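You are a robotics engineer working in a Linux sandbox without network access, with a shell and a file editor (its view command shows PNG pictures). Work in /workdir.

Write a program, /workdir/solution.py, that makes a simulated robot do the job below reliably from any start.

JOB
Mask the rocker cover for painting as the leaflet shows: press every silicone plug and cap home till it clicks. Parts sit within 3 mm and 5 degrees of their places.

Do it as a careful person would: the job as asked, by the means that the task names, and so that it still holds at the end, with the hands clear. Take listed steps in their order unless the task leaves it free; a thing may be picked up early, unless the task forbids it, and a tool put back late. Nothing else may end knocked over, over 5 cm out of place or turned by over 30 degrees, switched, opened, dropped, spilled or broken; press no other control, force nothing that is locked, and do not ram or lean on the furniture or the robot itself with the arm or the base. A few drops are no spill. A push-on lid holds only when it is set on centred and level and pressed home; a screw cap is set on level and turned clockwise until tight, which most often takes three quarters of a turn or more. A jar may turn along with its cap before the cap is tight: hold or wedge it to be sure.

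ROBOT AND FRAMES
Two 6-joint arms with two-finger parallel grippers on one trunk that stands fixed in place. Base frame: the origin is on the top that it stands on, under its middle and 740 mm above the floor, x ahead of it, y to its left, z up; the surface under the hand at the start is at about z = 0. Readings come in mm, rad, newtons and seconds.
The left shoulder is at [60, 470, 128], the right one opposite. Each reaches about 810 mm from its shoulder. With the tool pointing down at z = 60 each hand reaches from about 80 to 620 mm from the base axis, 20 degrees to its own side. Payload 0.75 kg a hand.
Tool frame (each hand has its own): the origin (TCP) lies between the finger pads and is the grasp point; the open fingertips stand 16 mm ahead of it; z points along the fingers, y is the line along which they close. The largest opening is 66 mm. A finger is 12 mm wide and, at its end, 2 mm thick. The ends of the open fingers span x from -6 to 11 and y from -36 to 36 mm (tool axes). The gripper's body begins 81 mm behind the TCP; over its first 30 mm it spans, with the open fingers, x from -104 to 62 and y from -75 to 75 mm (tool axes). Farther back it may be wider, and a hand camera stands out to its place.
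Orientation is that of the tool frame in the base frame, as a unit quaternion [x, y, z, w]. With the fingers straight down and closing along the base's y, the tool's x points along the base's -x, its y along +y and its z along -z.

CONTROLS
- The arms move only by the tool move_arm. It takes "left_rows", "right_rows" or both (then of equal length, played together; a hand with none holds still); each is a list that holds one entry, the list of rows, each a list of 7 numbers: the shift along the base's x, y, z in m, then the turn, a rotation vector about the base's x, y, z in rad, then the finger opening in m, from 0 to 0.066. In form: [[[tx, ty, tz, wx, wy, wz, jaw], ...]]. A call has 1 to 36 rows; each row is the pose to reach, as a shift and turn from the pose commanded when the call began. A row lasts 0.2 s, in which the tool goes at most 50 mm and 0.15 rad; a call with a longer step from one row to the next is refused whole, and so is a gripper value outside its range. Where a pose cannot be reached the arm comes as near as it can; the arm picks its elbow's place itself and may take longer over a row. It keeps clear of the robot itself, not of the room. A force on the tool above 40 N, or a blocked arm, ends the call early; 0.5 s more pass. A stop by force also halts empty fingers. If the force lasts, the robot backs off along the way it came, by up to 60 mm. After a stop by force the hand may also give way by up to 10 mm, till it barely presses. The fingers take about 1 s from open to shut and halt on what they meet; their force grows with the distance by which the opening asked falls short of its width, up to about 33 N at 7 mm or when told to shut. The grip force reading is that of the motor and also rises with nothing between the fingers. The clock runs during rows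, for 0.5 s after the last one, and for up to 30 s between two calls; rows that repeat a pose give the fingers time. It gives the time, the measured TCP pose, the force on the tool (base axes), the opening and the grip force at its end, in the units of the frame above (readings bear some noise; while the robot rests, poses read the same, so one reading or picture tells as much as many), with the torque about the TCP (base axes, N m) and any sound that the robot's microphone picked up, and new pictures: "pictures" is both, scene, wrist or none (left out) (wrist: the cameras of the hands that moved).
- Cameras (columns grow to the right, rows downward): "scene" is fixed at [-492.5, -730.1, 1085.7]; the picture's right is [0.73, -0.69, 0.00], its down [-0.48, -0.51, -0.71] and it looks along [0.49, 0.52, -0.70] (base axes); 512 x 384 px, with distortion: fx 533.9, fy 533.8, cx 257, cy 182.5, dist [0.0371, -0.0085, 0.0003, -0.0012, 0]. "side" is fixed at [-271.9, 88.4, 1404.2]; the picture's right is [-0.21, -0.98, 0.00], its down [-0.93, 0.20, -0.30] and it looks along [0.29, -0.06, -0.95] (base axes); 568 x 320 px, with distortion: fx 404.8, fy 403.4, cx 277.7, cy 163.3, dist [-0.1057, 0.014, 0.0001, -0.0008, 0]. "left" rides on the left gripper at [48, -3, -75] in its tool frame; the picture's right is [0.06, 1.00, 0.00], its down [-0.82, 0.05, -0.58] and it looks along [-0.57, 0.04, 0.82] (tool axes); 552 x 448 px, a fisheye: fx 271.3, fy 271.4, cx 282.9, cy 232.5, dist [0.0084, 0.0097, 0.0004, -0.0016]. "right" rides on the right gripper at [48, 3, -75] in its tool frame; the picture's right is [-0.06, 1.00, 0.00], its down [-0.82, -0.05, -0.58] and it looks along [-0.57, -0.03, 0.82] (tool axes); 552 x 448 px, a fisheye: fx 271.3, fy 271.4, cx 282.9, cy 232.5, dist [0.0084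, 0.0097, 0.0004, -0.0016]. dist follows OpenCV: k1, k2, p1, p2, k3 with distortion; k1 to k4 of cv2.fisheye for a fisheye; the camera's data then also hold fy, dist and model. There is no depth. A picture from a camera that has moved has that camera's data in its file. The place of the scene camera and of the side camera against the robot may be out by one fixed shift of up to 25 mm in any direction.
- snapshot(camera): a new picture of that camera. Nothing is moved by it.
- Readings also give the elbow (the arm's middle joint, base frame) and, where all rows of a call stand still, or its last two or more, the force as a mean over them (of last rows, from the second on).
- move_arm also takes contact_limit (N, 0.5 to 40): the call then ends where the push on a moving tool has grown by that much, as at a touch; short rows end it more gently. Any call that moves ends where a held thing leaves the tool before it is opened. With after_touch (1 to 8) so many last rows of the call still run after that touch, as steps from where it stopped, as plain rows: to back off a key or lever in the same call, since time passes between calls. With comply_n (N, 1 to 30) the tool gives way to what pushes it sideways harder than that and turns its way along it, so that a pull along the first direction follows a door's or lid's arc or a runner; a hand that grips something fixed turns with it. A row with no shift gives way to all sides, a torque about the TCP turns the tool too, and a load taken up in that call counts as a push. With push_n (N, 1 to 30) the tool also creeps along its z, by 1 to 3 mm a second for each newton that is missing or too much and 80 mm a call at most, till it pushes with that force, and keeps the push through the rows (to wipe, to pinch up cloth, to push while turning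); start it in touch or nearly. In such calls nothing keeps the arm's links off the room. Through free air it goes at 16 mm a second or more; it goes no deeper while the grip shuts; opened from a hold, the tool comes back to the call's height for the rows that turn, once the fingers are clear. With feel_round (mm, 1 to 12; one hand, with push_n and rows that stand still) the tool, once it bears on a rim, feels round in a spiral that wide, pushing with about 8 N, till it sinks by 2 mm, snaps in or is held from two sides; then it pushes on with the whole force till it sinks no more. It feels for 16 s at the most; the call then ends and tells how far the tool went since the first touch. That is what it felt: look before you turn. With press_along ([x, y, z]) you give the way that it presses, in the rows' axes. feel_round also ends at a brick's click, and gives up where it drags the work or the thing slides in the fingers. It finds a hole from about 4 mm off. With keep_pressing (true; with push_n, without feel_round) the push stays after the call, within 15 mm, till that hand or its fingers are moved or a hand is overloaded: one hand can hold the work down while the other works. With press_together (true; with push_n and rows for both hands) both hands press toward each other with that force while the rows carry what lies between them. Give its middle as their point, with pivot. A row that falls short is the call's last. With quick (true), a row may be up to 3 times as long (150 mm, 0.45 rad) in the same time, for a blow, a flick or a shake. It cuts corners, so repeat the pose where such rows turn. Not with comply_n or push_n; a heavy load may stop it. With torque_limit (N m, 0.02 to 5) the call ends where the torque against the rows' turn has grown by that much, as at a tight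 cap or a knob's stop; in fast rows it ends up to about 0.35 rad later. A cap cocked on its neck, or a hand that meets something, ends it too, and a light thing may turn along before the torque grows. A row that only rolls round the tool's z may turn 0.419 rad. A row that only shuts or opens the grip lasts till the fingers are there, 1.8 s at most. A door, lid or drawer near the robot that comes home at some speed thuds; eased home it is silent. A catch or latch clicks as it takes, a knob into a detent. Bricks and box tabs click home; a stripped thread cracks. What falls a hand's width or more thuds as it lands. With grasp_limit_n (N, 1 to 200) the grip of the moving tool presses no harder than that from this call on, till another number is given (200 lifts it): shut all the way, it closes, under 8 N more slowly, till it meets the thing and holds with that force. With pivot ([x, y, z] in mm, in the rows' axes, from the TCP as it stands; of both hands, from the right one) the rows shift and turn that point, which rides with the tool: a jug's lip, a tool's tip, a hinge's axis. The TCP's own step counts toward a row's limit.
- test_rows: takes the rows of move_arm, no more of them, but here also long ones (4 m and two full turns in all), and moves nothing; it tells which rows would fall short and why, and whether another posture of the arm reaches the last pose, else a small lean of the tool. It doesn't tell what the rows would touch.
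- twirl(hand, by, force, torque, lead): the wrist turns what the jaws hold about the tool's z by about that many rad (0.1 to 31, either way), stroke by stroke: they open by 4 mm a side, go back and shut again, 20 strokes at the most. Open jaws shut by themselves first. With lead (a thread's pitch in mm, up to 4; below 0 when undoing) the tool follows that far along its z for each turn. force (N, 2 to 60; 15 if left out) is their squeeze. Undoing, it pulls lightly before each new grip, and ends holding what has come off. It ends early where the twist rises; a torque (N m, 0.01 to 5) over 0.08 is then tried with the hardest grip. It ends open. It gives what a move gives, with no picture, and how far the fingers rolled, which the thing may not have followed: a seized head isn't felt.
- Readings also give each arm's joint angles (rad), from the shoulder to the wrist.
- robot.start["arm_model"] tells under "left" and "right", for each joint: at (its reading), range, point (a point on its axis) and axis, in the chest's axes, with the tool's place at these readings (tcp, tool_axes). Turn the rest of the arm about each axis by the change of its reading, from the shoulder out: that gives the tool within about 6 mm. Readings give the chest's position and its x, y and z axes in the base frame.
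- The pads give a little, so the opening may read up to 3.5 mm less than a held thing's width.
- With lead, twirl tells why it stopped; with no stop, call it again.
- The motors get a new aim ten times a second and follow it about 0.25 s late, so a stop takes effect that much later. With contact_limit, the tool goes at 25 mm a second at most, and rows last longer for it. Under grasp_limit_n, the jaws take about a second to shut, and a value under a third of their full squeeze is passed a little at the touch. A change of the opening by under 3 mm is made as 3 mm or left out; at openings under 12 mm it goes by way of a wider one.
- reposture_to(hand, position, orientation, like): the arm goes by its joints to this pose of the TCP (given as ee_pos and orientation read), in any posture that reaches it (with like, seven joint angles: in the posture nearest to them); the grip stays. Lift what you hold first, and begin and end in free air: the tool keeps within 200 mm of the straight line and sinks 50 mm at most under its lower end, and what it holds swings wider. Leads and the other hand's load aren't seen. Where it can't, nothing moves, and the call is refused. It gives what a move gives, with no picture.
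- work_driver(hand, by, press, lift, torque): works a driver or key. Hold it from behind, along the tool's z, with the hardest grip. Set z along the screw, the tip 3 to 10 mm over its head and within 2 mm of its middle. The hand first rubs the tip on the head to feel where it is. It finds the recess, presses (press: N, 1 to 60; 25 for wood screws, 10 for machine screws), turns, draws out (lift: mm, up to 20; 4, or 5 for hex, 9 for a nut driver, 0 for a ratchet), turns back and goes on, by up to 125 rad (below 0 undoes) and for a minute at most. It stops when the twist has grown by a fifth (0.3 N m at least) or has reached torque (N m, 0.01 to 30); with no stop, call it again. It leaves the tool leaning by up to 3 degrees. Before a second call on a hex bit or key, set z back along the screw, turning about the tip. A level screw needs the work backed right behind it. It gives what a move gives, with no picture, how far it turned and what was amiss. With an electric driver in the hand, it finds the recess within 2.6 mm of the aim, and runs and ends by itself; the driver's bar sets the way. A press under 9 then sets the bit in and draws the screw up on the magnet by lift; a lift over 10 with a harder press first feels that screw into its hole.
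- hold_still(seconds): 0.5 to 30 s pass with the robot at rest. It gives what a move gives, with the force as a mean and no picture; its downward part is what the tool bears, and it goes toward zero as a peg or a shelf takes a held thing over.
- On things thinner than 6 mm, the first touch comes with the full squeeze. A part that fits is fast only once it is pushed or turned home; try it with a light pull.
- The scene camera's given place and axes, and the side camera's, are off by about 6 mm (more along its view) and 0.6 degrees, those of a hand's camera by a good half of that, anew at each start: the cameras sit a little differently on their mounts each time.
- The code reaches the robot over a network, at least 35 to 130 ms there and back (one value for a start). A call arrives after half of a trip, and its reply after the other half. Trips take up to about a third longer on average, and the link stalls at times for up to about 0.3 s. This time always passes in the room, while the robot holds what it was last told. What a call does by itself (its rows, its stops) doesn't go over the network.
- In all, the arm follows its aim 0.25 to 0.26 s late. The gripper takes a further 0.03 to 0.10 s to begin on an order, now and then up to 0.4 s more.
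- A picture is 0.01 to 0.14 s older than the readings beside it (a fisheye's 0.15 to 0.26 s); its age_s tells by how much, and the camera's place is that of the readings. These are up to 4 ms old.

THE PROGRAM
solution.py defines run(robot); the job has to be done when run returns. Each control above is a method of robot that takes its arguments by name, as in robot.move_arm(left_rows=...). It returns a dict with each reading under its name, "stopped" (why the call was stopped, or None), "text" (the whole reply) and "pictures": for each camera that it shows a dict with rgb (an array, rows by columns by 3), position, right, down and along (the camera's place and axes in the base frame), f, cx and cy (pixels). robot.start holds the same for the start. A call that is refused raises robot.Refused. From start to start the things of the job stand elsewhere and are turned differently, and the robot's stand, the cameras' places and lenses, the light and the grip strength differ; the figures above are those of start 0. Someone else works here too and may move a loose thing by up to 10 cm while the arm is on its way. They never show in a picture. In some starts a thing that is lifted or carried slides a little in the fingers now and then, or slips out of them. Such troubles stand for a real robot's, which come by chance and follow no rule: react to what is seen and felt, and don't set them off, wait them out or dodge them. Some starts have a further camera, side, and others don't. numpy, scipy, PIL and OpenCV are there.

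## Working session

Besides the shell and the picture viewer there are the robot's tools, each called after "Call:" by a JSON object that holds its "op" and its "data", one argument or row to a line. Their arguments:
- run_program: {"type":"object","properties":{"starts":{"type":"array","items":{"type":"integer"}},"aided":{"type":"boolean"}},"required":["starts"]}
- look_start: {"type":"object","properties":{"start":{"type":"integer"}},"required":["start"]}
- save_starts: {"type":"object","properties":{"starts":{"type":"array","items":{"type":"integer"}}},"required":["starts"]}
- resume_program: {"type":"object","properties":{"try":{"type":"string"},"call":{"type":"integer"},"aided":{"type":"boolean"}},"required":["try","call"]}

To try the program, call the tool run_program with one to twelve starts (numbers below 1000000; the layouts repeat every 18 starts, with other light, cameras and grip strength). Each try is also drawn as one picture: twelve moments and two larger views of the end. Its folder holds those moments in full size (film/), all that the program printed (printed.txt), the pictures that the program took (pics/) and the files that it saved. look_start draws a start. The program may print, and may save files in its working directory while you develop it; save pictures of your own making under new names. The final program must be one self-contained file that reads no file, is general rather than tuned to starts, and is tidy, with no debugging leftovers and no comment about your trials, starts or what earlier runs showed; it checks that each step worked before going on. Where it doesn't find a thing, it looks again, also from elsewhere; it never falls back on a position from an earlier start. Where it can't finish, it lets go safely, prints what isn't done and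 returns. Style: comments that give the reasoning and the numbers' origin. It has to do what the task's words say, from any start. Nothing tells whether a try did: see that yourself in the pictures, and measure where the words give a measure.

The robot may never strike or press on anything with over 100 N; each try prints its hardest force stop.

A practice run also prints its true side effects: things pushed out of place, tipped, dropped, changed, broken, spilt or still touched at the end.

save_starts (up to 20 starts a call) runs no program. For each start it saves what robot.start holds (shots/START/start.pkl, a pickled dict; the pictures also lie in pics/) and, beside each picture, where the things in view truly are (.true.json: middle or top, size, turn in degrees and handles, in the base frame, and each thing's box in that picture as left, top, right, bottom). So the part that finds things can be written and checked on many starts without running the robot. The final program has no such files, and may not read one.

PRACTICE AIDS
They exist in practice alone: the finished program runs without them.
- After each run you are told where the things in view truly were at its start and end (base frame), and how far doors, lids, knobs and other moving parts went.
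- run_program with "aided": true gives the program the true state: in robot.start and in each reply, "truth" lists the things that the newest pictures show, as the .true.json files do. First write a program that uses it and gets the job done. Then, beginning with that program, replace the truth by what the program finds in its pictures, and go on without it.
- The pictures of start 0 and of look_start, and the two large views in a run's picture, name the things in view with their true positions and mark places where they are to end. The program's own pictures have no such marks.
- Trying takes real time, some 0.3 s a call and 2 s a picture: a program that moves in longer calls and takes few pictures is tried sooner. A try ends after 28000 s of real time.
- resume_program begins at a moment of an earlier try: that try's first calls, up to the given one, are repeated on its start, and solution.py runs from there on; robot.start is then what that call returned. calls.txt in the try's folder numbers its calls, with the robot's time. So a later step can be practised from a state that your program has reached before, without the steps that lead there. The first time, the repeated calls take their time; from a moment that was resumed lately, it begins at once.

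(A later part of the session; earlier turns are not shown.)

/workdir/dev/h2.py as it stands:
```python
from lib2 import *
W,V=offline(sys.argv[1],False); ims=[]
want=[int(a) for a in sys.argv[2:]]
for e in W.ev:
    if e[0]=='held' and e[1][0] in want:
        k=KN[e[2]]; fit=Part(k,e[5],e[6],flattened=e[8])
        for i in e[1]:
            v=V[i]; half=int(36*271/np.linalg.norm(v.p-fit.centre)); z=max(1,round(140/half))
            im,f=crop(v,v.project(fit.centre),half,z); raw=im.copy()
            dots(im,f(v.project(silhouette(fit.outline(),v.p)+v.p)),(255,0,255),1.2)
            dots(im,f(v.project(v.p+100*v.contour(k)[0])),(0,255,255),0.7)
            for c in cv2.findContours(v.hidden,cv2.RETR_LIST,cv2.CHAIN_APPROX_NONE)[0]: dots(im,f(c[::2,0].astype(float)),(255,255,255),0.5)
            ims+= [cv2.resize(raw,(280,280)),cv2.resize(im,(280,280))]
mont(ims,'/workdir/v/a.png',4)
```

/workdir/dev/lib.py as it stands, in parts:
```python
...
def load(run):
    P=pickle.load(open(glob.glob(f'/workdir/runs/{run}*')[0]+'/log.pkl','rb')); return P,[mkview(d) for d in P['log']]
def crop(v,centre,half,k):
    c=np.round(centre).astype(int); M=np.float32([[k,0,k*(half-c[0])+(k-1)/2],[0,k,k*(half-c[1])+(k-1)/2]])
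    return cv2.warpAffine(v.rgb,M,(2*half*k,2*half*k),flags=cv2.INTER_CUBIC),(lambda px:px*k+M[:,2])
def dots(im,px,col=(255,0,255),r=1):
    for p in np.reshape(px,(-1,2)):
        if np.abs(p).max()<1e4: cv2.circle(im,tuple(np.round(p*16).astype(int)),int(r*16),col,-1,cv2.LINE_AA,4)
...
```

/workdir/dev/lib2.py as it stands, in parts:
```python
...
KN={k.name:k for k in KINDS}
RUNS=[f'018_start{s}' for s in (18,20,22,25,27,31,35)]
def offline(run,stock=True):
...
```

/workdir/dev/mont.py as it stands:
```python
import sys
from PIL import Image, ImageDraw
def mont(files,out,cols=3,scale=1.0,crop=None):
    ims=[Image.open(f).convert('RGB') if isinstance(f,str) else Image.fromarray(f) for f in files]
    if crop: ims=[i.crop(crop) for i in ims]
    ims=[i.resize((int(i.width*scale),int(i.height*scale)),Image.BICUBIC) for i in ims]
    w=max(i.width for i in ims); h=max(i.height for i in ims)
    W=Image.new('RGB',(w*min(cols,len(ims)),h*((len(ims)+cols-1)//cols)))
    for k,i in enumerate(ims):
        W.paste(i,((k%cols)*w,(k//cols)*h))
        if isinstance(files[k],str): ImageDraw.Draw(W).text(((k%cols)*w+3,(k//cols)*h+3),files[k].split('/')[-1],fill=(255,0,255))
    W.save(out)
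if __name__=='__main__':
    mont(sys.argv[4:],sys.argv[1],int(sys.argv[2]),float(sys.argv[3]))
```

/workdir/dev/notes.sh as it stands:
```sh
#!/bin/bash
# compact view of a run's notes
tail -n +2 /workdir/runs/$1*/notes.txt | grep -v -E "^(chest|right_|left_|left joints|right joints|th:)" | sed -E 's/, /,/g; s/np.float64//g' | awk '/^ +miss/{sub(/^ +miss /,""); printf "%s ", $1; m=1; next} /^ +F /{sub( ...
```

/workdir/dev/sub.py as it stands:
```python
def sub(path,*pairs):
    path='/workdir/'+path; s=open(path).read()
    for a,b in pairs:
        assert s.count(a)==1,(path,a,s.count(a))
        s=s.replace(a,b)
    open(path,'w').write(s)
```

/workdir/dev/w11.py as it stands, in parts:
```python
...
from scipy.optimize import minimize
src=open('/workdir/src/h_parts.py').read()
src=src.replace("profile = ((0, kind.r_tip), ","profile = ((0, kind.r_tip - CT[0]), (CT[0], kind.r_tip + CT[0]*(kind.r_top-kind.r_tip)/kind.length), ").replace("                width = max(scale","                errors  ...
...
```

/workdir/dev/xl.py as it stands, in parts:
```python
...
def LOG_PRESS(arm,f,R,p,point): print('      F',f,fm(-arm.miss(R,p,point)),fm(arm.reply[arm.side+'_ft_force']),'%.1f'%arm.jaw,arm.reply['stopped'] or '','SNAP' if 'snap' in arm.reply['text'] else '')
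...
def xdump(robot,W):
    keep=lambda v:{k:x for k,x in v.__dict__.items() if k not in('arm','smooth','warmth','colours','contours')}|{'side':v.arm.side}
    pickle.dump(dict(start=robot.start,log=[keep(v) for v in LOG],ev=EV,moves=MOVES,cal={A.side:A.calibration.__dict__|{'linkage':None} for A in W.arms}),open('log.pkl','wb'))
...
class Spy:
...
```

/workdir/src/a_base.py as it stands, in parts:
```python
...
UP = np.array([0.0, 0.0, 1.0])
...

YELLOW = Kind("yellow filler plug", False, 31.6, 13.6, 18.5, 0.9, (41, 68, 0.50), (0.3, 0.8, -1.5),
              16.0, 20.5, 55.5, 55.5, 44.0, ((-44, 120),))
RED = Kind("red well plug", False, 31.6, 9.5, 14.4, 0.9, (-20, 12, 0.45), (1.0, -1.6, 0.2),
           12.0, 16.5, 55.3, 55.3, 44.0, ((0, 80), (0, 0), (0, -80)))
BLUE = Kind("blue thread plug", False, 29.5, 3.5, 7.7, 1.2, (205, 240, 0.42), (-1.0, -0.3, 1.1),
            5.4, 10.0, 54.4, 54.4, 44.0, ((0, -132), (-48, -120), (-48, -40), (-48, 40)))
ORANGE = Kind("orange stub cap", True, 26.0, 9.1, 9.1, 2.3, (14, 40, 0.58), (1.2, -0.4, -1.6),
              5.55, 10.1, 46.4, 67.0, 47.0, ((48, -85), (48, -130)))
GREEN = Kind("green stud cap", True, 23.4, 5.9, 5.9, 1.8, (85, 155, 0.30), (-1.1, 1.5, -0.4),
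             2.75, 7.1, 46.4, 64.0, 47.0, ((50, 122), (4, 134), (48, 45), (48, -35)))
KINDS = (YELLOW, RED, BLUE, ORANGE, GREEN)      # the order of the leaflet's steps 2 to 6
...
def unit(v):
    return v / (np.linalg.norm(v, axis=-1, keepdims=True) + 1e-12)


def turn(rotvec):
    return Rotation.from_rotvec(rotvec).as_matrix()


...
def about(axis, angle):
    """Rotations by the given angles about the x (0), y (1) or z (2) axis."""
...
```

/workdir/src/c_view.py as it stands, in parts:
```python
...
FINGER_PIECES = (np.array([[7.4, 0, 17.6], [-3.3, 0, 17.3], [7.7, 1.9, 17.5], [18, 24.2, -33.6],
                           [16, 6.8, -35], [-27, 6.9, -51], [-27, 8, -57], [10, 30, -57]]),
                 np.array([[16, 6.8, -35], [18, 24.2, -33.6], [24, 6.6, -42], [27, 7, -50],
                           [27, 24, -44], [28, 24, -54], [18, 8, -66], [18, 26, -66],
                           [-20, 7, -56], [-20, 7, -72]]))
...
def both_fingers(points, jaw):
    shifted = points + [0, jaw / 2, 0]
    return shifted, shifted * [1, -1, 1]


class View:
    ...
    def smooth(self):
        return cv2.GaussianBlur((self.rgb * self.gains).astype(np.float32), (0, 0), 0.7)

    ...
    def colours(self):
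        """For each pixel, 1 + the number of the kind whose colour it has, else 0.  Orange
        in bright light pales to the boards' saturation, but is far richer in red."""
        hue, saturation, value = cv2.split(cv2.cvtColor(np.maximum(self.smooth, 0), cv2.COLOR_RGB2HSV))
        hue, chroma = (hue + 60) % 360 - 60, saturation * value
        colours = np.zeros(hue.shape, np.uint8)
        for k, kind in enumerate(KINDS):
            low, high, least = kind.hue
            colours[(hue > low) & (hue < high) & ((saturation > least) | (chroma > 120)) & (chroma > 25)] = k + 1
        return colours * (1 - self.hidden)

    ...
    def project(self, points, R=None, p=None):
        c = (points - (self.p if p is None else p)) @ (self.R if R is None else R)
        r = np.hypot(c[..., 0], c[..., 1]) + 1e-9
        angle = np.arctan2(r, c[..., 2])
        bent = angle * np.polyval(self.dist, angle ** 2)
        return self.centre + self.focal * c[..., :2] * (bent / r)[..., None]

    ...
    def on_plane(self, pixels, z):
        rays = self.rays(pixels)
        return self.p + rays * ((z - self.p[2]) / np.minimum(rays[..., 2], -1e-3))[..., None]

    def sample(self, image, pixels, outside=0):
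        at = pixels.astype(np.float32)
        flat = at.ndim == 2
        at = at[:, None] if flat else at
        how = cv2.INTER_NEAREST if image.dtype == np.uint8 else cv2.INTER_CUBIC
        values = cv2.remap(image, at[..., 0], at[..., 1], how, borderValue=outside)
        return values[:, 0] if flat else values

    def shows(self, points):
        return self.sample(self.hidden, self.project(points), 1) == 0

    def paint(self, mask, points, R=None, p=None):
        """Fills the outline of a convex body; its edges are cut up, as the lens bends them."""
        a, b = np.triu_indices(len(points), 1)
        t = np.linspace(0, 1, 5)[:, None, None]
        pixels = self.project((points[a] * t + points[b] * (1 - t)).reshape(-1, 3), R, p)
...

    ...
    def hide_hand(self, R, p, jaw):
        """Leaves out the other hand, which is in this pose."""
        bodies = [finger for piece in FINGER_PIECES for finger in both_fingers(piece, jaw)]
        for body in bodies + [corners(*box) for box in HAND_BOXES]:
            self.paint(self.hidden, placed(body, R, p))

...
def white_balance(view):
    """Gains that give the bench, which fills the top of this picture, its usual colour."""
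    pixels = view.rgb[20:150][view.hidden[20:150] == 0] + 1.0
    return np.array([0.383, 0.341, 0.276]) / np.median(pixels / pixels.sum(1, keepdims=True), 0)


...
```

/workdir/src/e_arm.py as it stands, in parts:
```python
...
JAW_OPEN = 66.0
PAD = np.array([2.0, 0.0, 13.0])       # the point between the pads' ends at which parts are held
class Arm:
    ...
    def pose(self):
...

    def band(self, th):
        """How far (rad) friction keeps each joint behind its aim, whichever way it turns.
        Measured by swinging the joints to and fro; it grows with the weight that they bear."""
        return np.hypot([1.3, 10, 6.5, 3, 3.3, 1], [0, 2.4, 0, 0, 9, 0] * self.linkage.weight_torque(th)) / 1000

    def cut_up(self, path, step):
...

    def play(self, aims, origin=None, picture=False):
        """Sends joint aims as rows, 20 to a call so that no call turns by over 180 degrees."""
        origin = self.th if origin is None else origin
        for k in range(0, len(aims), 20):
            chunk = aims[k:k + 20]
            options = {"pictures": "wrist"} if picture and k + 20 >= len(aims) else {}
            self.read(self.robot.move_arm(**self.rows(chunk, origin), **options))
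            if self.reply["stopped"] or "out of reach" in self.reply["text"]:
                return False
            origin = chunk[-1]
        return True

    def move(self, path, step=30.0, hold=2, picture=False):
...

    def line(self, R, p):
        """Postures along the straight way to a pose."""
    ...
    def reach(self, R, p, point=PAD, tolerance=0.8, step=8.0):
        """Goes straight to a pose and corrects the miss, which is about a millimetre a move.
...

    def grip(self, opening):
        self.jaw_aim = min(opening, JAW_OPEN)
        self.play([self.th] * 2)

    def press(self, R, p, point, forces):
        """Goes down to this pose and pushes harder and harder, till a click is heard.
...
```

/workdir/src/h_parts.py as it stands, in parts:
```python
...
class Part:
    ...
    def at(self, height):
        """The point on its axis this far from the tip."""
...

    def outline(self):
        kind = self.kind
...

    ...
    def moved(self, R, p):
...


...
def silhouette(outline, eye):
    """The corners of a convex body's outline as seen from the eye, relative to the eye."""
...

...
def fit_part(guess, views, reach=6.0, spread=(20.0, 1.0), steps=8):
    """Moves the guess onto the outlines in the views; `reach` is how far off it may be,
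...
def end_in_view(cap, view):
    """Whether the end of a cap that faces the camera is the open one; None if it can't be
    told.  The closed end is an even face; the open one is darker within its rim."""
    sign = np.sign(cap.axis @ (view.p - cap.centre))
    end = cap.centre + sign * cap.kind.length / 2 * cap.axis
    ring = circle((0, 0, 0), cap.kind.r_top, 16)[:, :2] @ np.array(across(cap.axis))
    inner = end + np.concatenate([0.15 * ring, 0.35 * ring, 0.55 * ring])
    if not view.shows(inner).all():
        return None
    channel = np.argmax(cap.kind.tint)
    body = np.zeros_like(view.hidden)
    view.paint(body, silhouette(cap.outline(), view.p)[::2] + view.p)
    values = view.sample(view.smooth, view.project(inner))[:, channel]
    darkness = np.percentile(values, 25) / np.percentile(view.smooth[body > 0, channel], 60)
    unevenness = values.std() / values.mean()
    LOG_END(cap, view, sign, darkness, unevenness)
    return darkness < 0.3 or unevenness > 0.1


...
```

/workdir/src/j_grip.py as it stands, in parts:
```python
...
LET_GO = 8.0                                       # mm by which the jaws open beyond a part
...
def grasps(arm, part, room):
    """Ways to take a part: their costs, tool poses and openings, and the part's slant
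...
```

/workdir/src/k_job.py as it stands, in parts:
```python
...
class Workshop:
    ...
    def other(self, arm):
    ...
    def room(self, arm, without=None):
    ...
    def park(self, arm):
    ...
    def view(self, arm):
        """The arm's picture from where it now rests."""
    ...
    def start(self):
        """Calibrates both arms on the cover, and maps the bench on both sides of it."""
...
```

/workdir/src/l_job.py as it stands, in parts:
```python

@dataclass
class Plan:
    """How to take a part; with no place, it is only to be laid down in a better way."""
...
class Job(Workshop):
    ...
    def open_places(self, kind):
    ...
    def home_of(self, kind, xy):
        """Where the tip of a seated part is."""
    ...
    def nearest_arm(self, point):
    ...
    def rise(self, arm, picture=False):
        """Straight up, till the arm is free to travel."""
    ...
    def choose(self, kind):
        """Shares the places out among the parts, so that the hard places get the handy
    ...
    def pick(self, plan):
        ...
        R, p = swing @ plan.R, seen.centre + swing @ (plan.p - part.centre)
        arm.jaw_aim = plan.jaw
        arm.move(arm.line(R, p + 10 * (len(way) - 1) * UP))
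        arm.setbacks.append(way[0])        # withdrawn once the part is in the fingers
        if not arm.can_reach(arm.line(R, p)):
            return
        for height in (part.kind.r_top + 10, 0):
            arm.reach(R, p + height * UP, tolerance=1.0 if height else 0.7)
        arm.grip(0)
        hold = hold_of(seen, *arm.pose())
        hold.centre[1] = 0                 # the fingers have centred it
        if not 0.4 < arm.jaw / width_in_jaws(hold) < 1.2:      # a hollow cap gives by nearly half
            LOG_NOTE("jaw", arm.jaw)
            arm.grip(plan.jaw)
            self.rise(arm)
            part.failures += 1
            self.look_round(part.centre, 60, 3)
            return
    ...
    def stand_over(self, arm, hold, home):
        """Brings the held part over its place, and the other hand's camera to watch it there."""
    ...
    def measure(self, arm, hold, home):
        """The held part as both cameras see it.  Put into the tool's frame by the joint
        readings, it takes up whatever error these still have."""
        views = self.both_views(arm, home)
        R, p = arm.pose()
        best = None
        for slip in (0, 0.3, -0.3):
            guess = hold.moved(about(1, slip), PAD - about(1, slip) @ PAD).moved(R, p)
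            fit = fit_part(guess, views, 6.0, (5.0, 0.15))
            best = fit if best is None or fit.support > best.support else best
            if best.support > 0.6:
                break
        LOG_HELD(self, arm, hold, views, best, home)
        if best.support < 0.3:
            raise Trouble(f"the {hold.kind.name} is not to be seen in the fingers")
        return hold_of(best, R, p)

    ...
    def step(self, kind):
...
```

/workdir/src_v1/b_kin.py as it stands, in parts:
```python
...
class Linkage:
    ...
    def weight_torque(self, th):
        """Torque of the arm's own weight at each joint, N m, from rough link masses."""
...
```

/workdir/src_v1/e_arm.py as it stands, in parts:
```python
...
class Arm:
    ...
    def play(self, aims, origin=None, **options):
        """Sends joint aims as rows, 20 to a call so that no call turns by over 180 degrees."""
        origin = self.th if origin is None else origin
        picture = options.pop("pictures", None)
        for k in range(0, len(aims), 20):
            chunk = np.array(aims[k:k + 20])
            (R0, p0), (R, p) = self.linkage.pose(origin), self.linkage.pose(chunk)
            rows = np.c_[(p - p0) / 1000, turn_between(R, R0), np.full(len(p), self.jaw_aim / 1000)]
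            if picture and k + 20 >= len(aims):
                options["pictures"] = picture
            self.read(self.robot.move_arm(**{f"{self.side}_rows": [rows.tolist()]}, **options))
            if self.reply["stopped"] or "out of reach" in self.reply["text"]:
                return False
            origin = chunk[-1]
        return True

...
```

```bash
cd /workdir/dev; python3 - <<'EOF'
from sub import sub
sub('src/e_arm.py',
("""        Measured by swinging the joints to and fro; it grows with the weight that they bear.\"\"\"
        return np.hypot([1.3, 10, 6.5, 3, 3.3, 1], [0, 2.4, 0, 0, 9, 0] * self.linkage.weight_torque(th)) / 1000
""","""        Measured by swinging the joints to and fro; the shoulder's grows with the weight it bears.\"\"\"
        return np.hypot([1.2, 10.5, 4.5, 2.3, 2.7, 0.8], [0, 1.7, 0, 0, 0, 0] * self.linkage.weight_torque(th)) / 1000
"""),
("def play(self, aims, origin=None, picture=False):","def play(self, aims, origin=None, picture=False, **options):"),
("""            options = {"pictures": "wrist"} if picture and k + 20 >= len(aims) else {}
""","""            if picture and k + 20 >= len(aims):
                options["pictures"] = "wrist"
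"""),
("""    def grip(self, opening):
        self.jaw_aim = min(opening, JAW_OPEN)
        self.play([self.th] * 2)
""","""    def grip(self, opening, force=200):
        self.jaw_aim = min(opening, JAW_OPEN)
        self.play([self.th] * 2, grasp_limit_n=force)
"""))
sub('src/h_parts.py',("return darkness < 0.3 or unevenness > 0.1","return darkness < 0.22 or unevenness > 0.25"))
sub('src/l_job.py',
("        arm.grip(0)\n","        arm.grip(0, LIGHT_GRIP if part.kind.cap else 200)\n"),
("@dataclass\nclass Plan:","LIGHT_GRIP = 5\n\n\n@dataclass\nclass Plan:"),
("""        best = None
        for slip in (0, 0.3, -0.3):
            guess = hold.moved(about(1, slip), PAD - about(1, slip) @ PAD).moved(R, p)
            fit = fit_part(guess, views, 6.0, (5.0, 0.15))
            best = fit if best is None or fit.support > best.support else best
            if best.support > 0.6:
                break
""","""        # The fingers hide too much of it to tell its tilt well, so that is held to what it
        # was, unless another fits much better: then the part has slipped.
        best = fit_part(hold.moved(R, p), views, 6.0, (4.0, 0.02))
        for slip in (0, 0.3, -0.3) if best.support < 0.55 else ():
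            guess = hold.moved(about(1, slip), PAD - about(1, slip) @ PAD).moved(R, p)
            fit = fit_part(guess, views, 8.0, (8.0, 0.15))
            best = fit if fit.support > best.support + 0.12 else best
"""))
EOF
cat > e18.py <<'EOF'
def run(robot):
    W=Job(Spy(robot)); import sys; out=sys.stdout; sys.stdout=open('notes.txt','w',buffering=1)
    try:
        W.start()
        for kind,xy in ((GREEN,(48,-35)),(ORANGE,(48,-130))):
            W.open_places=lambda k:[xy]
            for p in list(W.loose):
                if p.kind is kind and p.axis[2]>0.9: p.failures=20; p.end_seen=True
                if p.kind is kind and p.centre[0]<0: p.failures=20; p.end_seen=True
            while W.hold is None or W.place is None: W.step(kind)
            arm=W.holder; home=W.home_of(kind,xy); W.stand_over(arm,W.hold,home); H=kind.z_mouth-kind.z_home
            def servo(off):
                for i in range(4):
                    hold=W.hold=W.measure(arm,W.hold,home); R,p=arm.pose(); part=hold.moved(R,p); tilt=np.cross(part.axis,UP)
                    if i and np.linalg.norm((part.at(0)-home-off)[:2])<0.6: break
                    R=turn(tilt)@R if np.linalg.norm(tilt)>0.03 else R
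                    arm.reach(R,home+off-R@hold.at(0)+(H+3)*UP,hold.at(0),tolerance=0.5)
                return hold,arm.pose()[0]
            for off in ((1,0,0),(0,-2,0),(-2,0,0),(0,3,0),(0,0,0)):
                off=np.array(off,float); print('OFFSET',off); hold,R=servo(off); p=home+off-R@hold.at(0)+(H-7)*UP
                arm.move(arm.line(R,p),step=2.5); LOG_PRESS(arm,0,R,p,hold.at(0)); W.hold=W.measure(arm,W.hold,home)
                if off.any(): arm.move(arm.line(R,arm.pose()[1]+13*UP),step=4)
            p=home-R@W.hold.at(0)+3*UP; arm.move(arm.line(R,p),step=2.5); LOG_PRESS(arm,0,R,p,hold.at(0)); hold=W.measure(arm,W.hold,home)
            arm.grip(0); print('full grip',arm.jaw); W.measure(arm,hold,home)
            clicked=arm.press(R,home-R@hold.at(0),hold.at(0),(7,13,19)); print('clicked',clicked)
            arm.grip(2*kind.r_top+LET_GO); W.holder=W.hold=None; W.filled[kind,xy]=Part(kind,home+kind.length/2*UP,UP); W.rise(arm); W.park(W.other(arm))
    except Exception: traceback.print_exc(file=sys.stdout); print(W.arms[0].reply['text'][-300:],W.arms[1].reply['text'][-300:])
    finally: xdump(robot,W)
    sys.stdout=out
EOF
./mk.sh e18
```

```text
(no output)
```

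Call:
{"op": "run_program", "data": {
  "starts": [22]
}}

```text
start 22: the program ran to its end; ended at 309 s after 154 calls; force stops 0; side effects: mk cap5 is still touched; picture: runs/026_start22/film.png
truly, at the start (base frame, mm): yellow filler plug middle [161.0, 300.0, 16.0], turned -60.0 degrees; red well plug middle [274.0, 176.0, 15.0], turned 137.0 degrees; red well plug middle [279.0, 308.0, 28.0], turned -90.0 degrees; red well plug middle [359.0, 235.0, 28.0], turned -25.0 degrees; blue thread plug middle [192.0, 382.0, 6.0], turned -102.0 degrees; blue thread plug middle [336.0, 288.0, 27.0], turned -90.0 degrees; blue thread plug middle [244.0, 407.0, 6.0], turned -94.0 degrees; blue thread plug middle [318.0, 335.0, 18.0], turned 76.0 degrees; orange stub cap middle [351.0, -296.0, 21.0], turned 140.0 degrees; orange stub cap middle [224.0, -350.0, 9.0], turned -82.0 degrees; green stud cap middle [274.0, -247.0, 24.0], turned -90.0 degrees; green stud cap middle [258.0, -329.0, 18.0], turned 118.0 degrees; green stud cap middle [338.0, -259.0, 18.0], turned 173.0 degrees; green stud cap middle [193.0, -290.0, 18.0], turned 88.0 degrees; rocker cover middle [270.0, -10.0, 34.0], turned -90.0 degrees; plug board middle [274.0, 270.0, 10.0], turned -90.0 degrees
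truly, at the end (base frame, mm): yellow filler plug middle [161.0, 300.0, 16.0], turned -60.0 degrees; red well plug middle [272.0, 177.0, 15.0], turned 148.0 degrees; red well plug middle [279.0, 308.0, 28.0], turned -90.0 degrees; red well plug middle [359.0, 235.0, 28.0], turned -25.0 degrees; blue thread plug middle [192.0, 382.0, 6.0], turned -102.0 degrees; blue thread plug middle [336.0, 288.0, 27.0], turned -90.0 degrees; blue thread plug middle [244.0, 407.0, 6.0], turned -94.0 degrees; blue thread plug middle [318.0, 335.0, 18.0], turned 76.0 degrees; orange stub cap middle [349.0, -293.0, 21.0], turned 115.0 degrees; orange stub cap middle [224.0, -350.0, 9.0], turned -82.0 degrees; green stud cap middle [274.0, -247.0, 24.0], turned -90.0 degrees; green stud cap middle [256.0, -328.0, 18.0], turned 132.0 degrees; green stud cap middle [318.0, -44.0, 65.0], turned 6.0 degrees; green stud cap middle [193.0, -287.0, 18.0], turned 102.0 degrees; rocker cover middle [270.0, -10.0, 34.0], turned -90.0 degrees; masking leaflet middle [524.0, -72.0, 133.0], turned -77.0 degrees
```

```bash
cd /workdir; dev/notes.sh 026 200 | sed -E 's/ sd \[.*//; s/\[\([0-9,()]*\)\] //'
```

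```text
  costs [[20.5],[20.7],[3.2],[20.1]]
PICK gre t145 v30 cost 3.2 [67.6,-249.5,17.9] az0.00 -> None lean -5 sup 0.89 d [0.1,-0.1,0.9] str 0
[2.0,2.0,-0.4] [-0.6,-0.2,1.1] [-0.6,-1.3,-1.2] [0.4,-0.1,-1.3] 
    jaw 22.3
    lay 0.02 0.57 [ 108.78 -429.64    5.95] [-0.6 -0.8  0. ]
  costs [[20.5],[20.7],[20.1],[0.5]]
PICK gre t202 v34 cost 0.5 [109.2,-428.0,5.9] az0.00 -> (48,-35) lean -40 sup 0.90 d [-0.0,-0.5,0.2] str 0
[-1.9,0.7,-1.5] [0.4,-0.3,-0.2] [1.4,-0.6,1.2] [0.2,-0.7,0.4] [-0.5,-0.1,1.1] 
    jaw 11.3
    over 0.0 2.16 [ 48.42 132.  ]
OFFSET [1. 0. 0.]
  held v35 sup [0.51 0.82] tip [0.9,-0.5,36.3] tilt [-0.2,-0.4] chg [0.5,-0.7,-1.6] [-0.0,-0.1]
[0.5,1.0,-0.5] [-0.7,-0.5,-0.8] [1.3,0.5,-1.4] [-0.7,-0.5,-0.8] 
  held v37 sup [0.38 0.77] tip [0.5,0.0,21.2] tilt [-0.4,-0.4] chg [-0.6,-0.1,0.2] [-0.1,0.2]
F 0 [-0.7,-0.3,0.9] [-6.0,-3.4,-1.6] 11.9   | 
  held v39 sup [0.34 0.62] tip [0.3,-0.4,10.9] tilt [-0.3,-0.3] chg [-0.0,-0.1,-0.1] [0.1,0.1]
OFFSET [ 0. -2.  0.]
  held v41 sup [0.6  0.65] tip [1.0,0.1,18.0] tilt [0.1,0.0] chg [0.2,-0.2,-0.4] [0.1,0.1]
[1.3,0.5,-1.3] [1.3,0.3,-2.0] [-1.7,0.4,-1.2] [0.0,-0.4,-2.8] 
  held v43 sup [0.6  0.71] tip [-0.0,-2.0,20.7] tilt [0.3,0.3] chg [0.7,-0.3,0.7] [0.1,0.2]
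F 0 [0.2,1.3,2.5] [-1.1,-0.2,-0.4] 11.9   | 
  held v45 sup [0.43 0.61] tip [-0.1,-0.6,12.2] tilt [0.1,0.0] chg [-0.2,0.1,-0.4] [0.0,0.1]
OFFSET [-2.  0.  0.]
  held v47 sup [0.32 0.61] tip [-0.4,-1.1,20.0] tilt [0.4,0.6] chg [-0.6,1.3,0.2] [-0.0,-0.2]
[0.0,-0.6,-0.7] [-0.1,-0.1,-0.3] 
  held v49 sup [0.16 0.75] tip [-1.4,0.5,20.7] tilt [0.4,0.8] chg [0.5,0.4,0.4] [0.1,0.1]
[-0.6,-0.7,-1.3] [-0.4,-0.6,-1.4] [-0.4,0.7,-0.1] [1.0,0.4,-1.3] 
  held v51 sup [0.48 0.67] tip [-2.4,-1.0,20.8] tilt [0.7,0.8] chg [0.2,-0.9,-0.4] [0.0,-0.2]
[-1.1,-0.2,-0.6] [-0.7,-0.0,-0.7] [0.1,-0.5,-1.6] [-0.1,1.1,-0.0] 
  held v53 sup [0.26 0.71] tip [-2.1,0.6,20.4] tilt [0.7,0.5] chg [-1.0,0.5,-0.4] [0.1,-0.1]
F 0 [-2.7,1.5,6.5] [-0.9,-2.1,2.5] 11.9   | 
  held v55 sup [0.46 0.74] tip [-3.7,0.4,17.6] tilt [1.1,0.0] chg [0.9,-1.1,1.1] [-0.0,0.2]
OFFSET [0. 3. 0.]
  held v57 sup [0.49 0.72] tip [-3.0,-2.2,21.8] tilt [0.5,1.6] chg [-0.1,0.2,0.0] [-0.1,0.1]
[-0.7,-0.6,-2.6] [1.2,0.0,-0.0] [0.5,-0.3,0.2] [-1.2,-1.3,0.6] 
  held v59 sup [0.56 0.61] tip [0.9,1.8,18.6] tilt [-0.1,2.0] chg [0.5,-0.4,-0.8] [-0.1,0.0]
[0.6,-0.2,1.9] [-0.3,-0.1,0.2] 
  held v61 sup [0.41 0.61] tip [-0.3,3.3,20.7] tilt [-0.1,0.2] chg [-0.5,0.2,0.8] [-0.1,0.2]
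F 0 [-1.0,0.0,5.6] [-0.2,-1.7,2.6] 11.9   | 
  held v63 sup [0.45 0.65] tip [-0.5,2.6,16.5] tilt [-0.3,0.1] chg [0.5,-0.5,0.8] [-0.2,0.3]
OFFSET [0. 0. 0.]
  held v65 sup [0.39 0.56] tip [0.3,1.1,22.1] tilt [-0.4,1.2] chg [0.2,-0.4,-0.5] [-0.2,0.2]
[-0.8,-0.9,-2.1] [0.8,0.4,1.7] [0.1,0.2,1.2] 
  held v67 sup [0.41 0.64] tip [-0.2,-0.4,19.0] tilt [-0.6,1.5] chg [-0.1,-0.2,0.2] [-0.2,0.3]
F 0 [-0.6,0.2,4.1] [-5.7,-3.2,-1.6] 11.9   | 
  held v69 sup [0.28 0.62] tip [-0.6,0.3,13.1] tilt [-0.7,1.3] chg [-0.0,0.2,-1.0] [-0.2,0.0]
F 0 [-0.6,0.4,3.0] [-1.3,-0.8,0.9] 11.9   | 
  held v71 sup [0.06 0.46] tip [0.0,0.9,6.1] tilt [-0.9,1.2] chg [0.7,0.5,0.1] [-0.2,-0.0]
Traceback (most recent call last):
  File "solution.py",line 1926,in run
    p=home-R@W.hold.at(0)+3*UP; arm.move(arm.line(R,p),step=2.5); LOG_PRESS(arm,0,R,p,hold.at(0)); hold=W.measure(arm,W.hold,home)
                                                                                                        ~~~~~~~~~^^^^^^^^^^^^^^^^^
  File "solution.py",line 1816,in measure
    raise Trouble(f"the {hold.kind.name} is not to be seen in the fingers")
<run_path>.Trouble: the green stud cap is not to be seen in the fingers
```

```bash
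cd /workdir/dev; python3 h2.py 026_start22 37 49 53 69 71; cat > b1.py <<'EOF'
from lib2 import *
for run in RUNS:
    P,V=load(run); print(run,[(v.side,np.median(v.rgb[20:150][v.hidden[20:150]==0],0)) for v in V[:2]])
W,V=offline('026_start22',False)
for e in W.ev:
    if e[0]=='held' and e[1][0] in (37,49,71):
        v=V[e[1][0]]; fit=Part(KN[e[2]],e[5],e[6]); px=v.project(np.array([fit.at(h) for h in (1,5,9,13,17)])); print(v.sample(v.smooth,px).round().tolist(), v.smooth[400,100].round(), v.smooth[330:400,60:120].reshape(-1,3).std(0))
EOF
python3 b1.py
```

```text
018_start18 [('right', array([169., 158., 138.])), ('left', array([143., 142., 127.]))]
018_start20 [('right', array([172., 155., 132.])), ('left', array([152., 134., 109.]))]
018_start22 [('right', array([132., 112.,  91.])), ('left', array([155., 141., 115.]))]
018_start25 [('right', array([240., 213., 176.])), ('left', array([165., 144., 119.]))]
018_start27 [('right', array([199., 176., 152.])), ('left', array([153., 137., 112.]))]
018_start31 [('right', array([201., 183., 160.])), ('left', array([150., 144., 124.]))]
018_start35 [('right', array([193., 176., 152.])), ('left', array([190., 166., 137.]))]
[[22.0, 49.0, 20.0], [22.0, 50.0, 21.0], [20.0, 46.0, 19.0], [18.0, 41.0, 17.0], [14.0, 33.0, 12.0]] [23. 21. 18.] [43.3  45.   42.62]
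[[19.0, 42.0, 17.0], [17.0, 39.0, 15.0], [16.0, 36.0, 15.0], [14.0, 34.0, 13.0], [12.0, 31.0, 11.0]] [22. 20. 17.] [40.81 42.39 40.12]
[[19.0, 43.0, 18.0], [17.0, 40.0, 16.0], [16.0, 37.0, 14.0], [15.0, 37.0, 14.0], [13.0, 31.0, 12.0]] [25. 22. 19.] [41.83 43.41 41.06]
```

View /workdir/v/a.png

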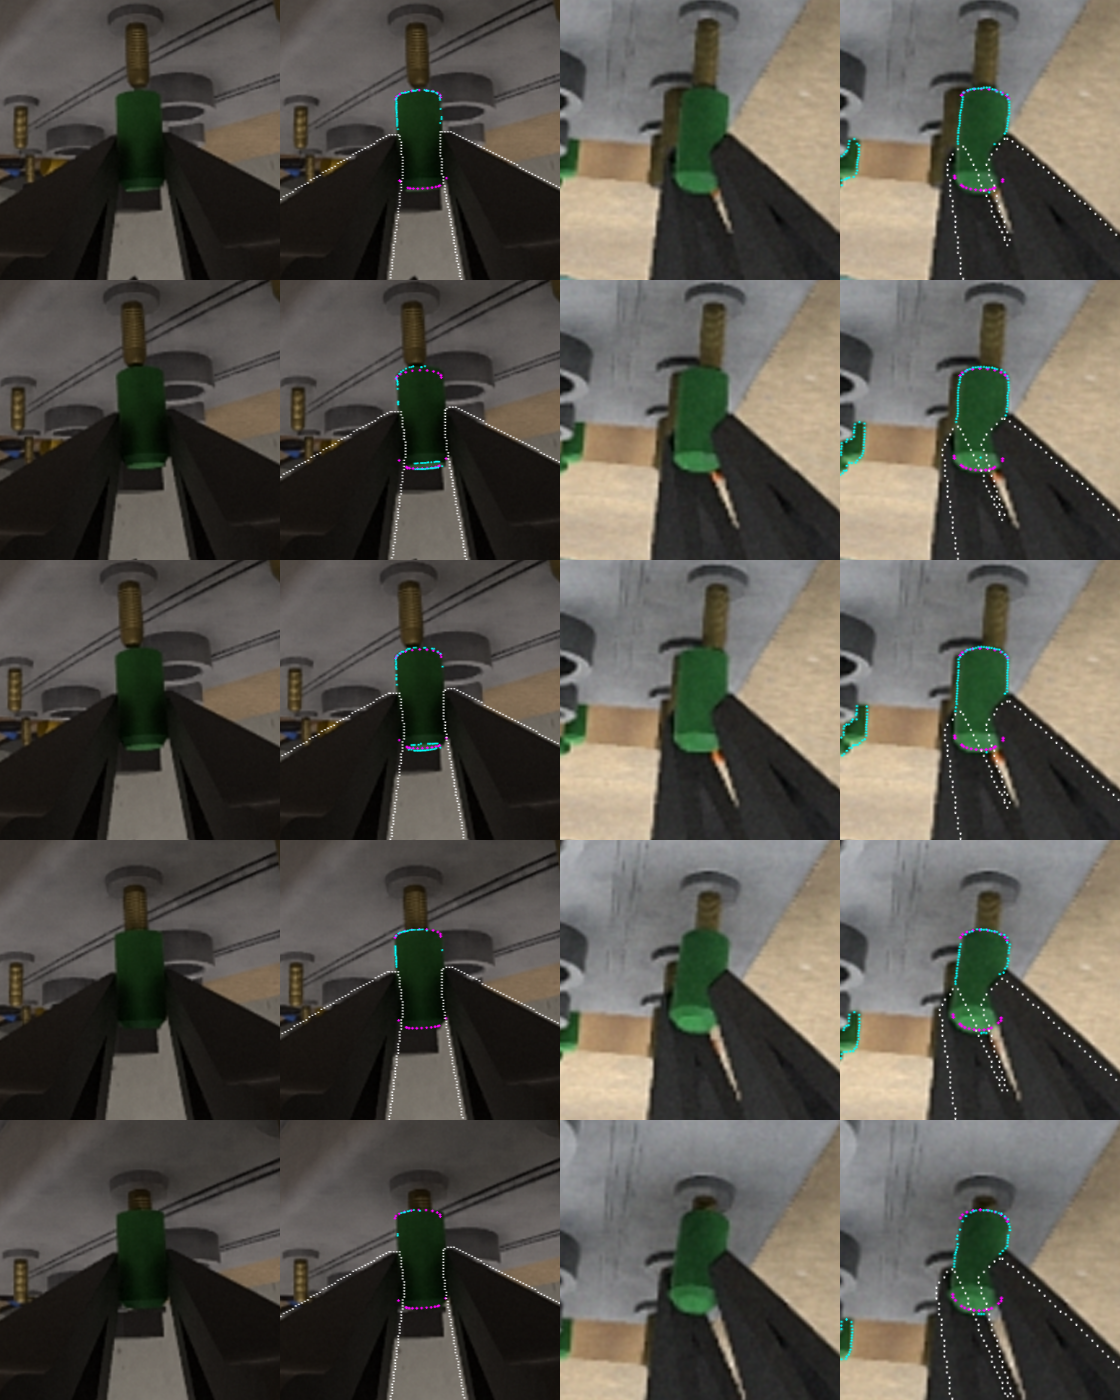

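```bash
cd /workdir/dev; cat > h4.py <<'EOF'
from lib2 import *
W,V=offline(sys.argv[1]); ims=[]
for e in W.ev:
    if e[0]=='pick' and e[1] in [int(a) for a in sys.argv[2:]]:
        v=V[e[1]]; im=v.rgb.copy(); seen=Part(KN[e[2]],e[3],e[4]); raw=im.copy()
        for k in range(1,6):
            for c in cv2.findContours((v.colours==k).astype(np.uint8),cv2.RETR_LIST,cv2.CHAIN_APPROX_NONE)[0]: im[c[:,0,1],c[:,0,0]]=(0,255,255)
        for part in W.loose+[seen]: dots(im,v.project(silhouette(part.outline(),v.p)+v.p),(255,0,255),0.8)
        ims+=[raw,im]
mont(ims,'/workdir/v/a.png',2)
EOF
python3 h4.py 024_start22 50
```

```text
(no output)
```

View /workdir/v/a.png

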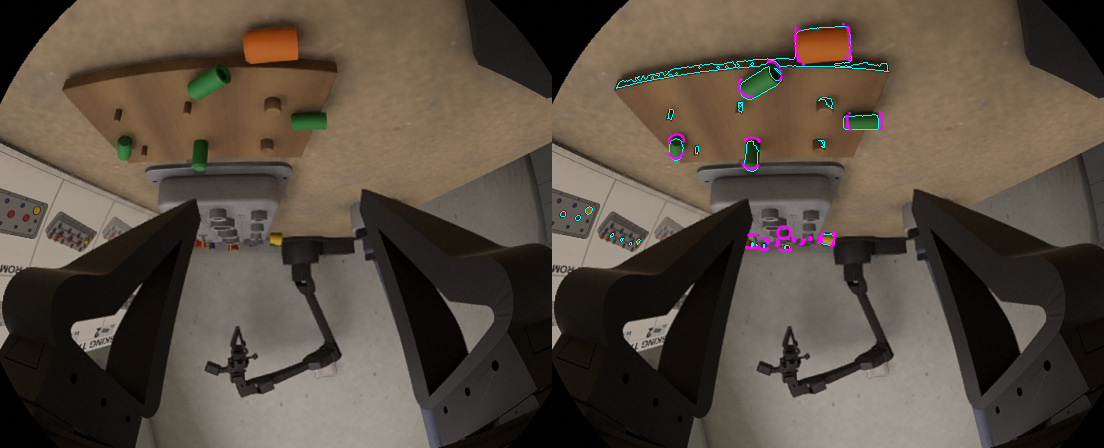

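```bash
cd /workdir/dev; python3 - <<'EOF'
from sub import sub
sub('src/c_view.py',("""its usual colour.\"\"\"
    pixels = view.rgb[20:150][view.hidden[20:150] == 0] + 1.0
    return np.array([0.383, 0.341, 0.276]) / np.median(pixels / pixels.sum(1, keepdims=True), 0)
""","""its usual colour and brightness.\"\"\"
    pixels = view.rgb[20:150][view.hidden[20:150] == 0] + 1.0
    brightness = pixels.sum(1, keepdims=True)
    return np.array([0.383, 0.341, 0.276]) / np.median(pixels / brightness, 0) * 450 / np.median(brightness)
"""))
EOF
cat > b2.py <<'EOF'
from lib2 import *
S={k:[[],[]] for k in KINDS}
for run in RUNS+['024_start22']:
    W,V=offline(run); print(run,len(W.loose),end='; ')
    vs=[v for s in ('left','right') for v in [u for u in W.views if u.side==s][-7:]]+([V[50],V[91]] if run[:3]=='024' else [])
    for v in vs:
        h,s,val=cv2.split(cv2.cvtColor(np.maximum(v.smooth,0),cv2.COLOR_RGB2HSV)); h=(h+60)%360-60
        rows,cols=np.indices(h.shape); pl=v.on_plane(np.stack([cols,rows],-1).astype(float),10); zone=(np.abs(pl[...,1])>175)&(np.abs(pl[...,1])<450)&(np.abs(pl[...,0])<160)&(v.hidden==0)
        allm=np.zeros_like(v.hidden); M={k:np.zeros_like(v.hidden) for k in KINDS}
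        for p in W.loose:
            if np.linalg.norm(p.centre-v.p)<350: v.paint(M[p.kind],silhouette(p.outline(),v.p)[::2]+v.p)
            v.paint(allm,silhouette(p.outline(),v.p)[::2]+v.p)
        out=(cv2.dilate(allm,np.ones((9,9),np.uint8))==0)&zone
        for k in KINDS:
            hu=(h>k.hue[0])&(h<k.hue[1]); ins=(cv2.erode(M[k],np.ones((3,3),np.uint8))>0)&(v.hidden==0)&hu
            S[k][0].append(np.c_[val[ins],s[ins],h[ins]]); o=out&hu&(s>0.25); S[k][1].append(np.c_[val[o],s[o],h[o]])
print()
bins=[10,25,40,55,75,100,140,190,400]
for k in KINDS:
    a,b=[np.concatenate(x) for x in S[k]]; print(k.name)
    for lo,hi in zip(bins,bins[1:]):
        x=a[(a[:,0]>lo)&(a[:,0]<=hi)]; y=b[(b[:,0]>lo)&(b[:,0]<=hi)]
        print('  v%d'%lo,'in',len(x),np.percentile(x[:,1],[3,20,50]).round(2) if len(x) else '', 'hue',np.percentile(x[:,2],[3,97]).round() if len(x) else '','| out',len(y),np.percentile(y[:,1],[50,97,99.8]).round(2) if len(y) else '')
EOF
python3 b2.py
```

```text
018_start18 14; 018_start20 14; 018_start22 14; 018_start25 14; 018_start27 14; 018_start31 14; 018_start35 14; 024_start22 13; 
yellow filler plug
  v10 in 0  hue  | out 49 [0.31 0.41 0.52]
  v25 in 10 [0.23 0.33 0.47] hue [42. 44.] | out 82 [0.28 0.4  0.43]
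  v40 in 27 [0.17 0.53 0.56] hue [41. 44.] | out 342 [0.31 0.56 0.61]
  v55 in 554 [0.29 0.65 0.77] hue [41. 47.] | out 497 [0.32 0.59 0.61]
  v75 in 2815 [0.61 0.74 0.81] hue [41. 46.] | out 544 [0.35 0.5  0.54]
  v100 in 5239 [0.66 0.77 0.83] hue [42. 47.] | out 623 [0.33 0.45 0.49]
  v140 in 7474 [0.65 0.76 0.83] hue [44. 48.] | out 11265 [0.26 0.3  0.32]
  v190 in 54898 [0.59 0.71 0.77] hue [47. 56.] | out 0 
red well plug
  v10 in 6 [0.43 0.49 0.54] hue [ 4. 12.] | out 60 [0.31 0.43 0.52]
  v25 in 494 [0.25 0.45 0.7 ] hue [-2. 11.] | out 7 [0.26 0.29 0.3 ]
  v40 in 2329 [0.21 0.59 0.74] hue [-1. 11.] | out 0 
  v55 in 6011 [0.4  0.63 0.74] hue [ 1. 11.] | out 0 
  v75 in 9299 [0.56 0.66 0.74] hue [ 1. 11.] | out 0 
  v100 in 14262 [0.6  0.7  0.75] hue [2. 8.] | out 5 [0.32 0.38 0.38]
  v140 in 32796 [0.62 0.69 0.73] hue [2. 6.] | out 82 [0.3  0.43 0.44]
  v190 in 75992 [0.58 0.63 0.67] hue [1. 4.] | out 0 
blue thread plug
  v10 in 10 [0.37 0.44 0.5 ] hue [229. 238.] | out 0 
  v25 in 248 [0.17 0.33 0.45] hue [222. 239.] | out 0 
  v40 in 835 [0.19 0.34 0.51] hue [221. 237.] | out 0 
  v55 in 3269 [0.23 0.43 0.57] hue [220. 233.] | out 0 
  v75 in 5565 [0.31 0.53 0.64] hue [219. 229.] | out 0 
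  v100 in 14646 [0.34 0.57 0.67] hue [219. 228.] | out 0 
  v140 in 31663 [0.44 0.61 0.67] hue [219. 225.] | out 42 [0.27 0.3  0.3 ]
  v190 in 13491 [0.55 0.61 0.65] hue [220. 222.] | out 0 
orange stub cap
  v10 in 0  hue  | out 2111 [0.38 0.63 0.76]
  v25 in 0  hue  | out 7073 [0.34 0.57 0.77]
  v40 in 0  hue  | out 26258 [0.36 0.62 0.77]
  v55 in 278 [0.5  0.7  0.94] hue [17. 27.] | out 57840 [0.36 0.63 0.94]
  v75 in 1410 [0.56 0.73 0.82] hue [20. 26.] | out 170733 [0.39 0.55 0.93]
  v100 in 5330 [0.64 0.76 0.84] hue [22. 25.] | out 1337751 [0.41 0.48 0.51]
  v140 in 13533 [0.5  0.63 0.79] hue [24. 37.] | out 5026065 [0.29 0.45 0.47]
  v190 in 29809 [0.63 0.69 0.75] hue [25. 29.] | out 313751 [0.28 0.41 0.85]
green stud cap
  v10 in 52 [0.64 0.8  0.86] hue [111. 125.] | out 0 
  v25 in 259 [0.52 0.67 0.75] hue [ 89. 126.] | out 0 
  v40 in 1286 [0.48 0.59 0.65] hue [ 90. 124.] | out 0 
  v55 in 3483 [0.45 0.52 0.6 ] hue [ 90. 124.] | out 0 
  v75 in 5545 [0.43 0.5  0.54] hue [ 94. 125.] | out 3 [0.42 0.43 0.43]
  v100 in 17939 [0.42 0.48 0.52] hue [106. 127.] | out 101 [0.48 0.55 0.56]
  v140 in 28121 [0.42 0.48 0.51] hue [115. 128.] | out 0 
  v190 in 95 [0.48 0.49 0.5 ] hue [127. 129.] | out 0 
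```

```bash
cd /workdir/dev; python3 - <<'EOF'
from sub import sub
sub('src/c_view.py',("((saturation > least) | (chroma > 120)) & (chroma > 25)]","(chroma > np.minimum(least * value + 8, 105))]"),
("""        in bright light pales to the boards' saturation, but is far richer in red.\"\"\"""","""        in bright light pales to the boards' saturation, but is far richer in red;
        dark pixels must be more saturated, as grain and shade colour them.\"\"\""""),
("""        \"\"\"Leaves out the other hand, which is in this pose.\"\"\"
        bodies = [finger for piece in FINGER_PIECES for finger in both_fingers(piece, jaw)]
""","""        \"\"\"Leaves out the other hand, which is in this pose, except for a finger behind what it holds.\"\"\"
        side = unit(self.p - p) @ R[:, 1]
        bodies = [finger for piece in FINGER_PIECES for finger, sign in zip(both_fingers(piece, jaw), (1, -1))
                  if sign * side > -0.2]
"""))
sub('src/a_base.py',("(41, 68, 0.50)","(41, 68, 0.47)"),("(-20, 12, 0.45)","(-20, 12, 0.40)"),("(205, 240, 0.42)","(205, 240, 0.33)"),("(14, 40, 0.58)","(14, 40, 0.55)"),("(85, 155, 0.30)","(85, 155, 0.25)"))
EOF
cat > b3.py <<'EOF'
from lib2 import *
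for run in RUNS:
    W,V=offline(run); print(run,len(W.loose),' '.join('%s%.2f'%(p.kind.name[0],p.support) for p in W.loose))
EOF
python3 b3.py; cat > p2.py <<'EOF'
from lib2 import *
import lib2; lib2.LOG_COSTS=lambda c:None
ims=[]
for run in sys.argv[1:]:
    W,V=offline(run)
    for k in KINDS:
        while W.open_places(k) and any(p.kind is k for p in W.loose):
            pl=W.choose(k)
            if pl is None:
                for part in [p for p in W.loose if p.kind is k]:
                    arm=W.nearest_arm(part.centre); c,R,p,jaw,sl=grasps(arm,part,W.room(arm,part)); print(run,k.name,part.centre,part.axis,'finite',np.isfinite(c).sum(),c.min())
                    vs=sorted([v for v in W.views if v.shows(part.outline()).all()],key=lambda v:np.linalg.norm(v.p-part.centre))[:3]
                    for v in vs:
                        im,f=crop(v,v.project(part.centre),60,3); dots(im,f(v.project(silhouette(part.outline(),v.p)+v.p)),(255,0,255),1.0); ims.append(im)
                    W.loose.remove(part)
                break
            W.loose.remove(pl.part); xy=pl.place or W.open_places(k)[0]; W.filled[k,xy]=Part(k,W.home_of(k,xy)+k.length/2*UP,UP)
mont(ims,'/workdir/v/a.png',3)
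EOF
python3 p2.py 018_start20 018_start31
```

```text
018_start18 14 y0.76 r0.82 r0.91 r0.83 b0.76 b0.84 b0.80 b0.75 o0.90 o0.88 g0.79 g0.85 g0.88 g0.87
018_start20 14 y0.80 r0.85 r0.87 r0.76 b0.77 b0.80 b0.69 b0.84 o0.92 o0.94 g0.89 g0.91 g0.89 g0.84
018_start22 14 y0.87 r0.80 r0.82 r0.86 b0.83 b0.92 b0.83 b0.65 o0.89 o0.92 g0.87 g0.93 g0.90 g0.87
018_start25 14 y0.84 r0.76 r0.86 r0.82 b0.83 b0.83 b0.76 b0.75 o0.55 o0.71 g0.95 g0.87 g0.82 g0.88
018_start27 14 y0.88 r0.80 r0.87 r0.85 b0.77 b0.74 b0.81 b0.85 o0.86 o0.90 g0.91 g0.90 g0.85 g0.89
018_start31 14 y0.76 r0.85 r0.78 r0.88 b0.85 b0.64 b0.66 b0.75 o0.83 o0.74 g0.86 g0.83 g0.82 g0.77
018_start35 14 y0.75 r0.82 r0.84 r0.80 b0.72 b0.72 b0.94 b0.77 o0.94 o0.86 g0.79 g0.82 g0.93 g0.91
018_start20 blue thread plug [ 38.71 365.92   5.77] [-0.92  0.37  0.14] finite 0 inf
018_start20 blue thread plug [-54.48 316.83  19.08] [0.9  0.41 0.14] finite 0 inf
018_start31 blue thread plug [-97.09 340.49   5.77] [-0.27 -0.95  0.14] finite 0 inf
018_start31 green stud cap [  14.48 -334.16    5.95] [ 0.96 -0.28  0.  ] finite 0 inf
```

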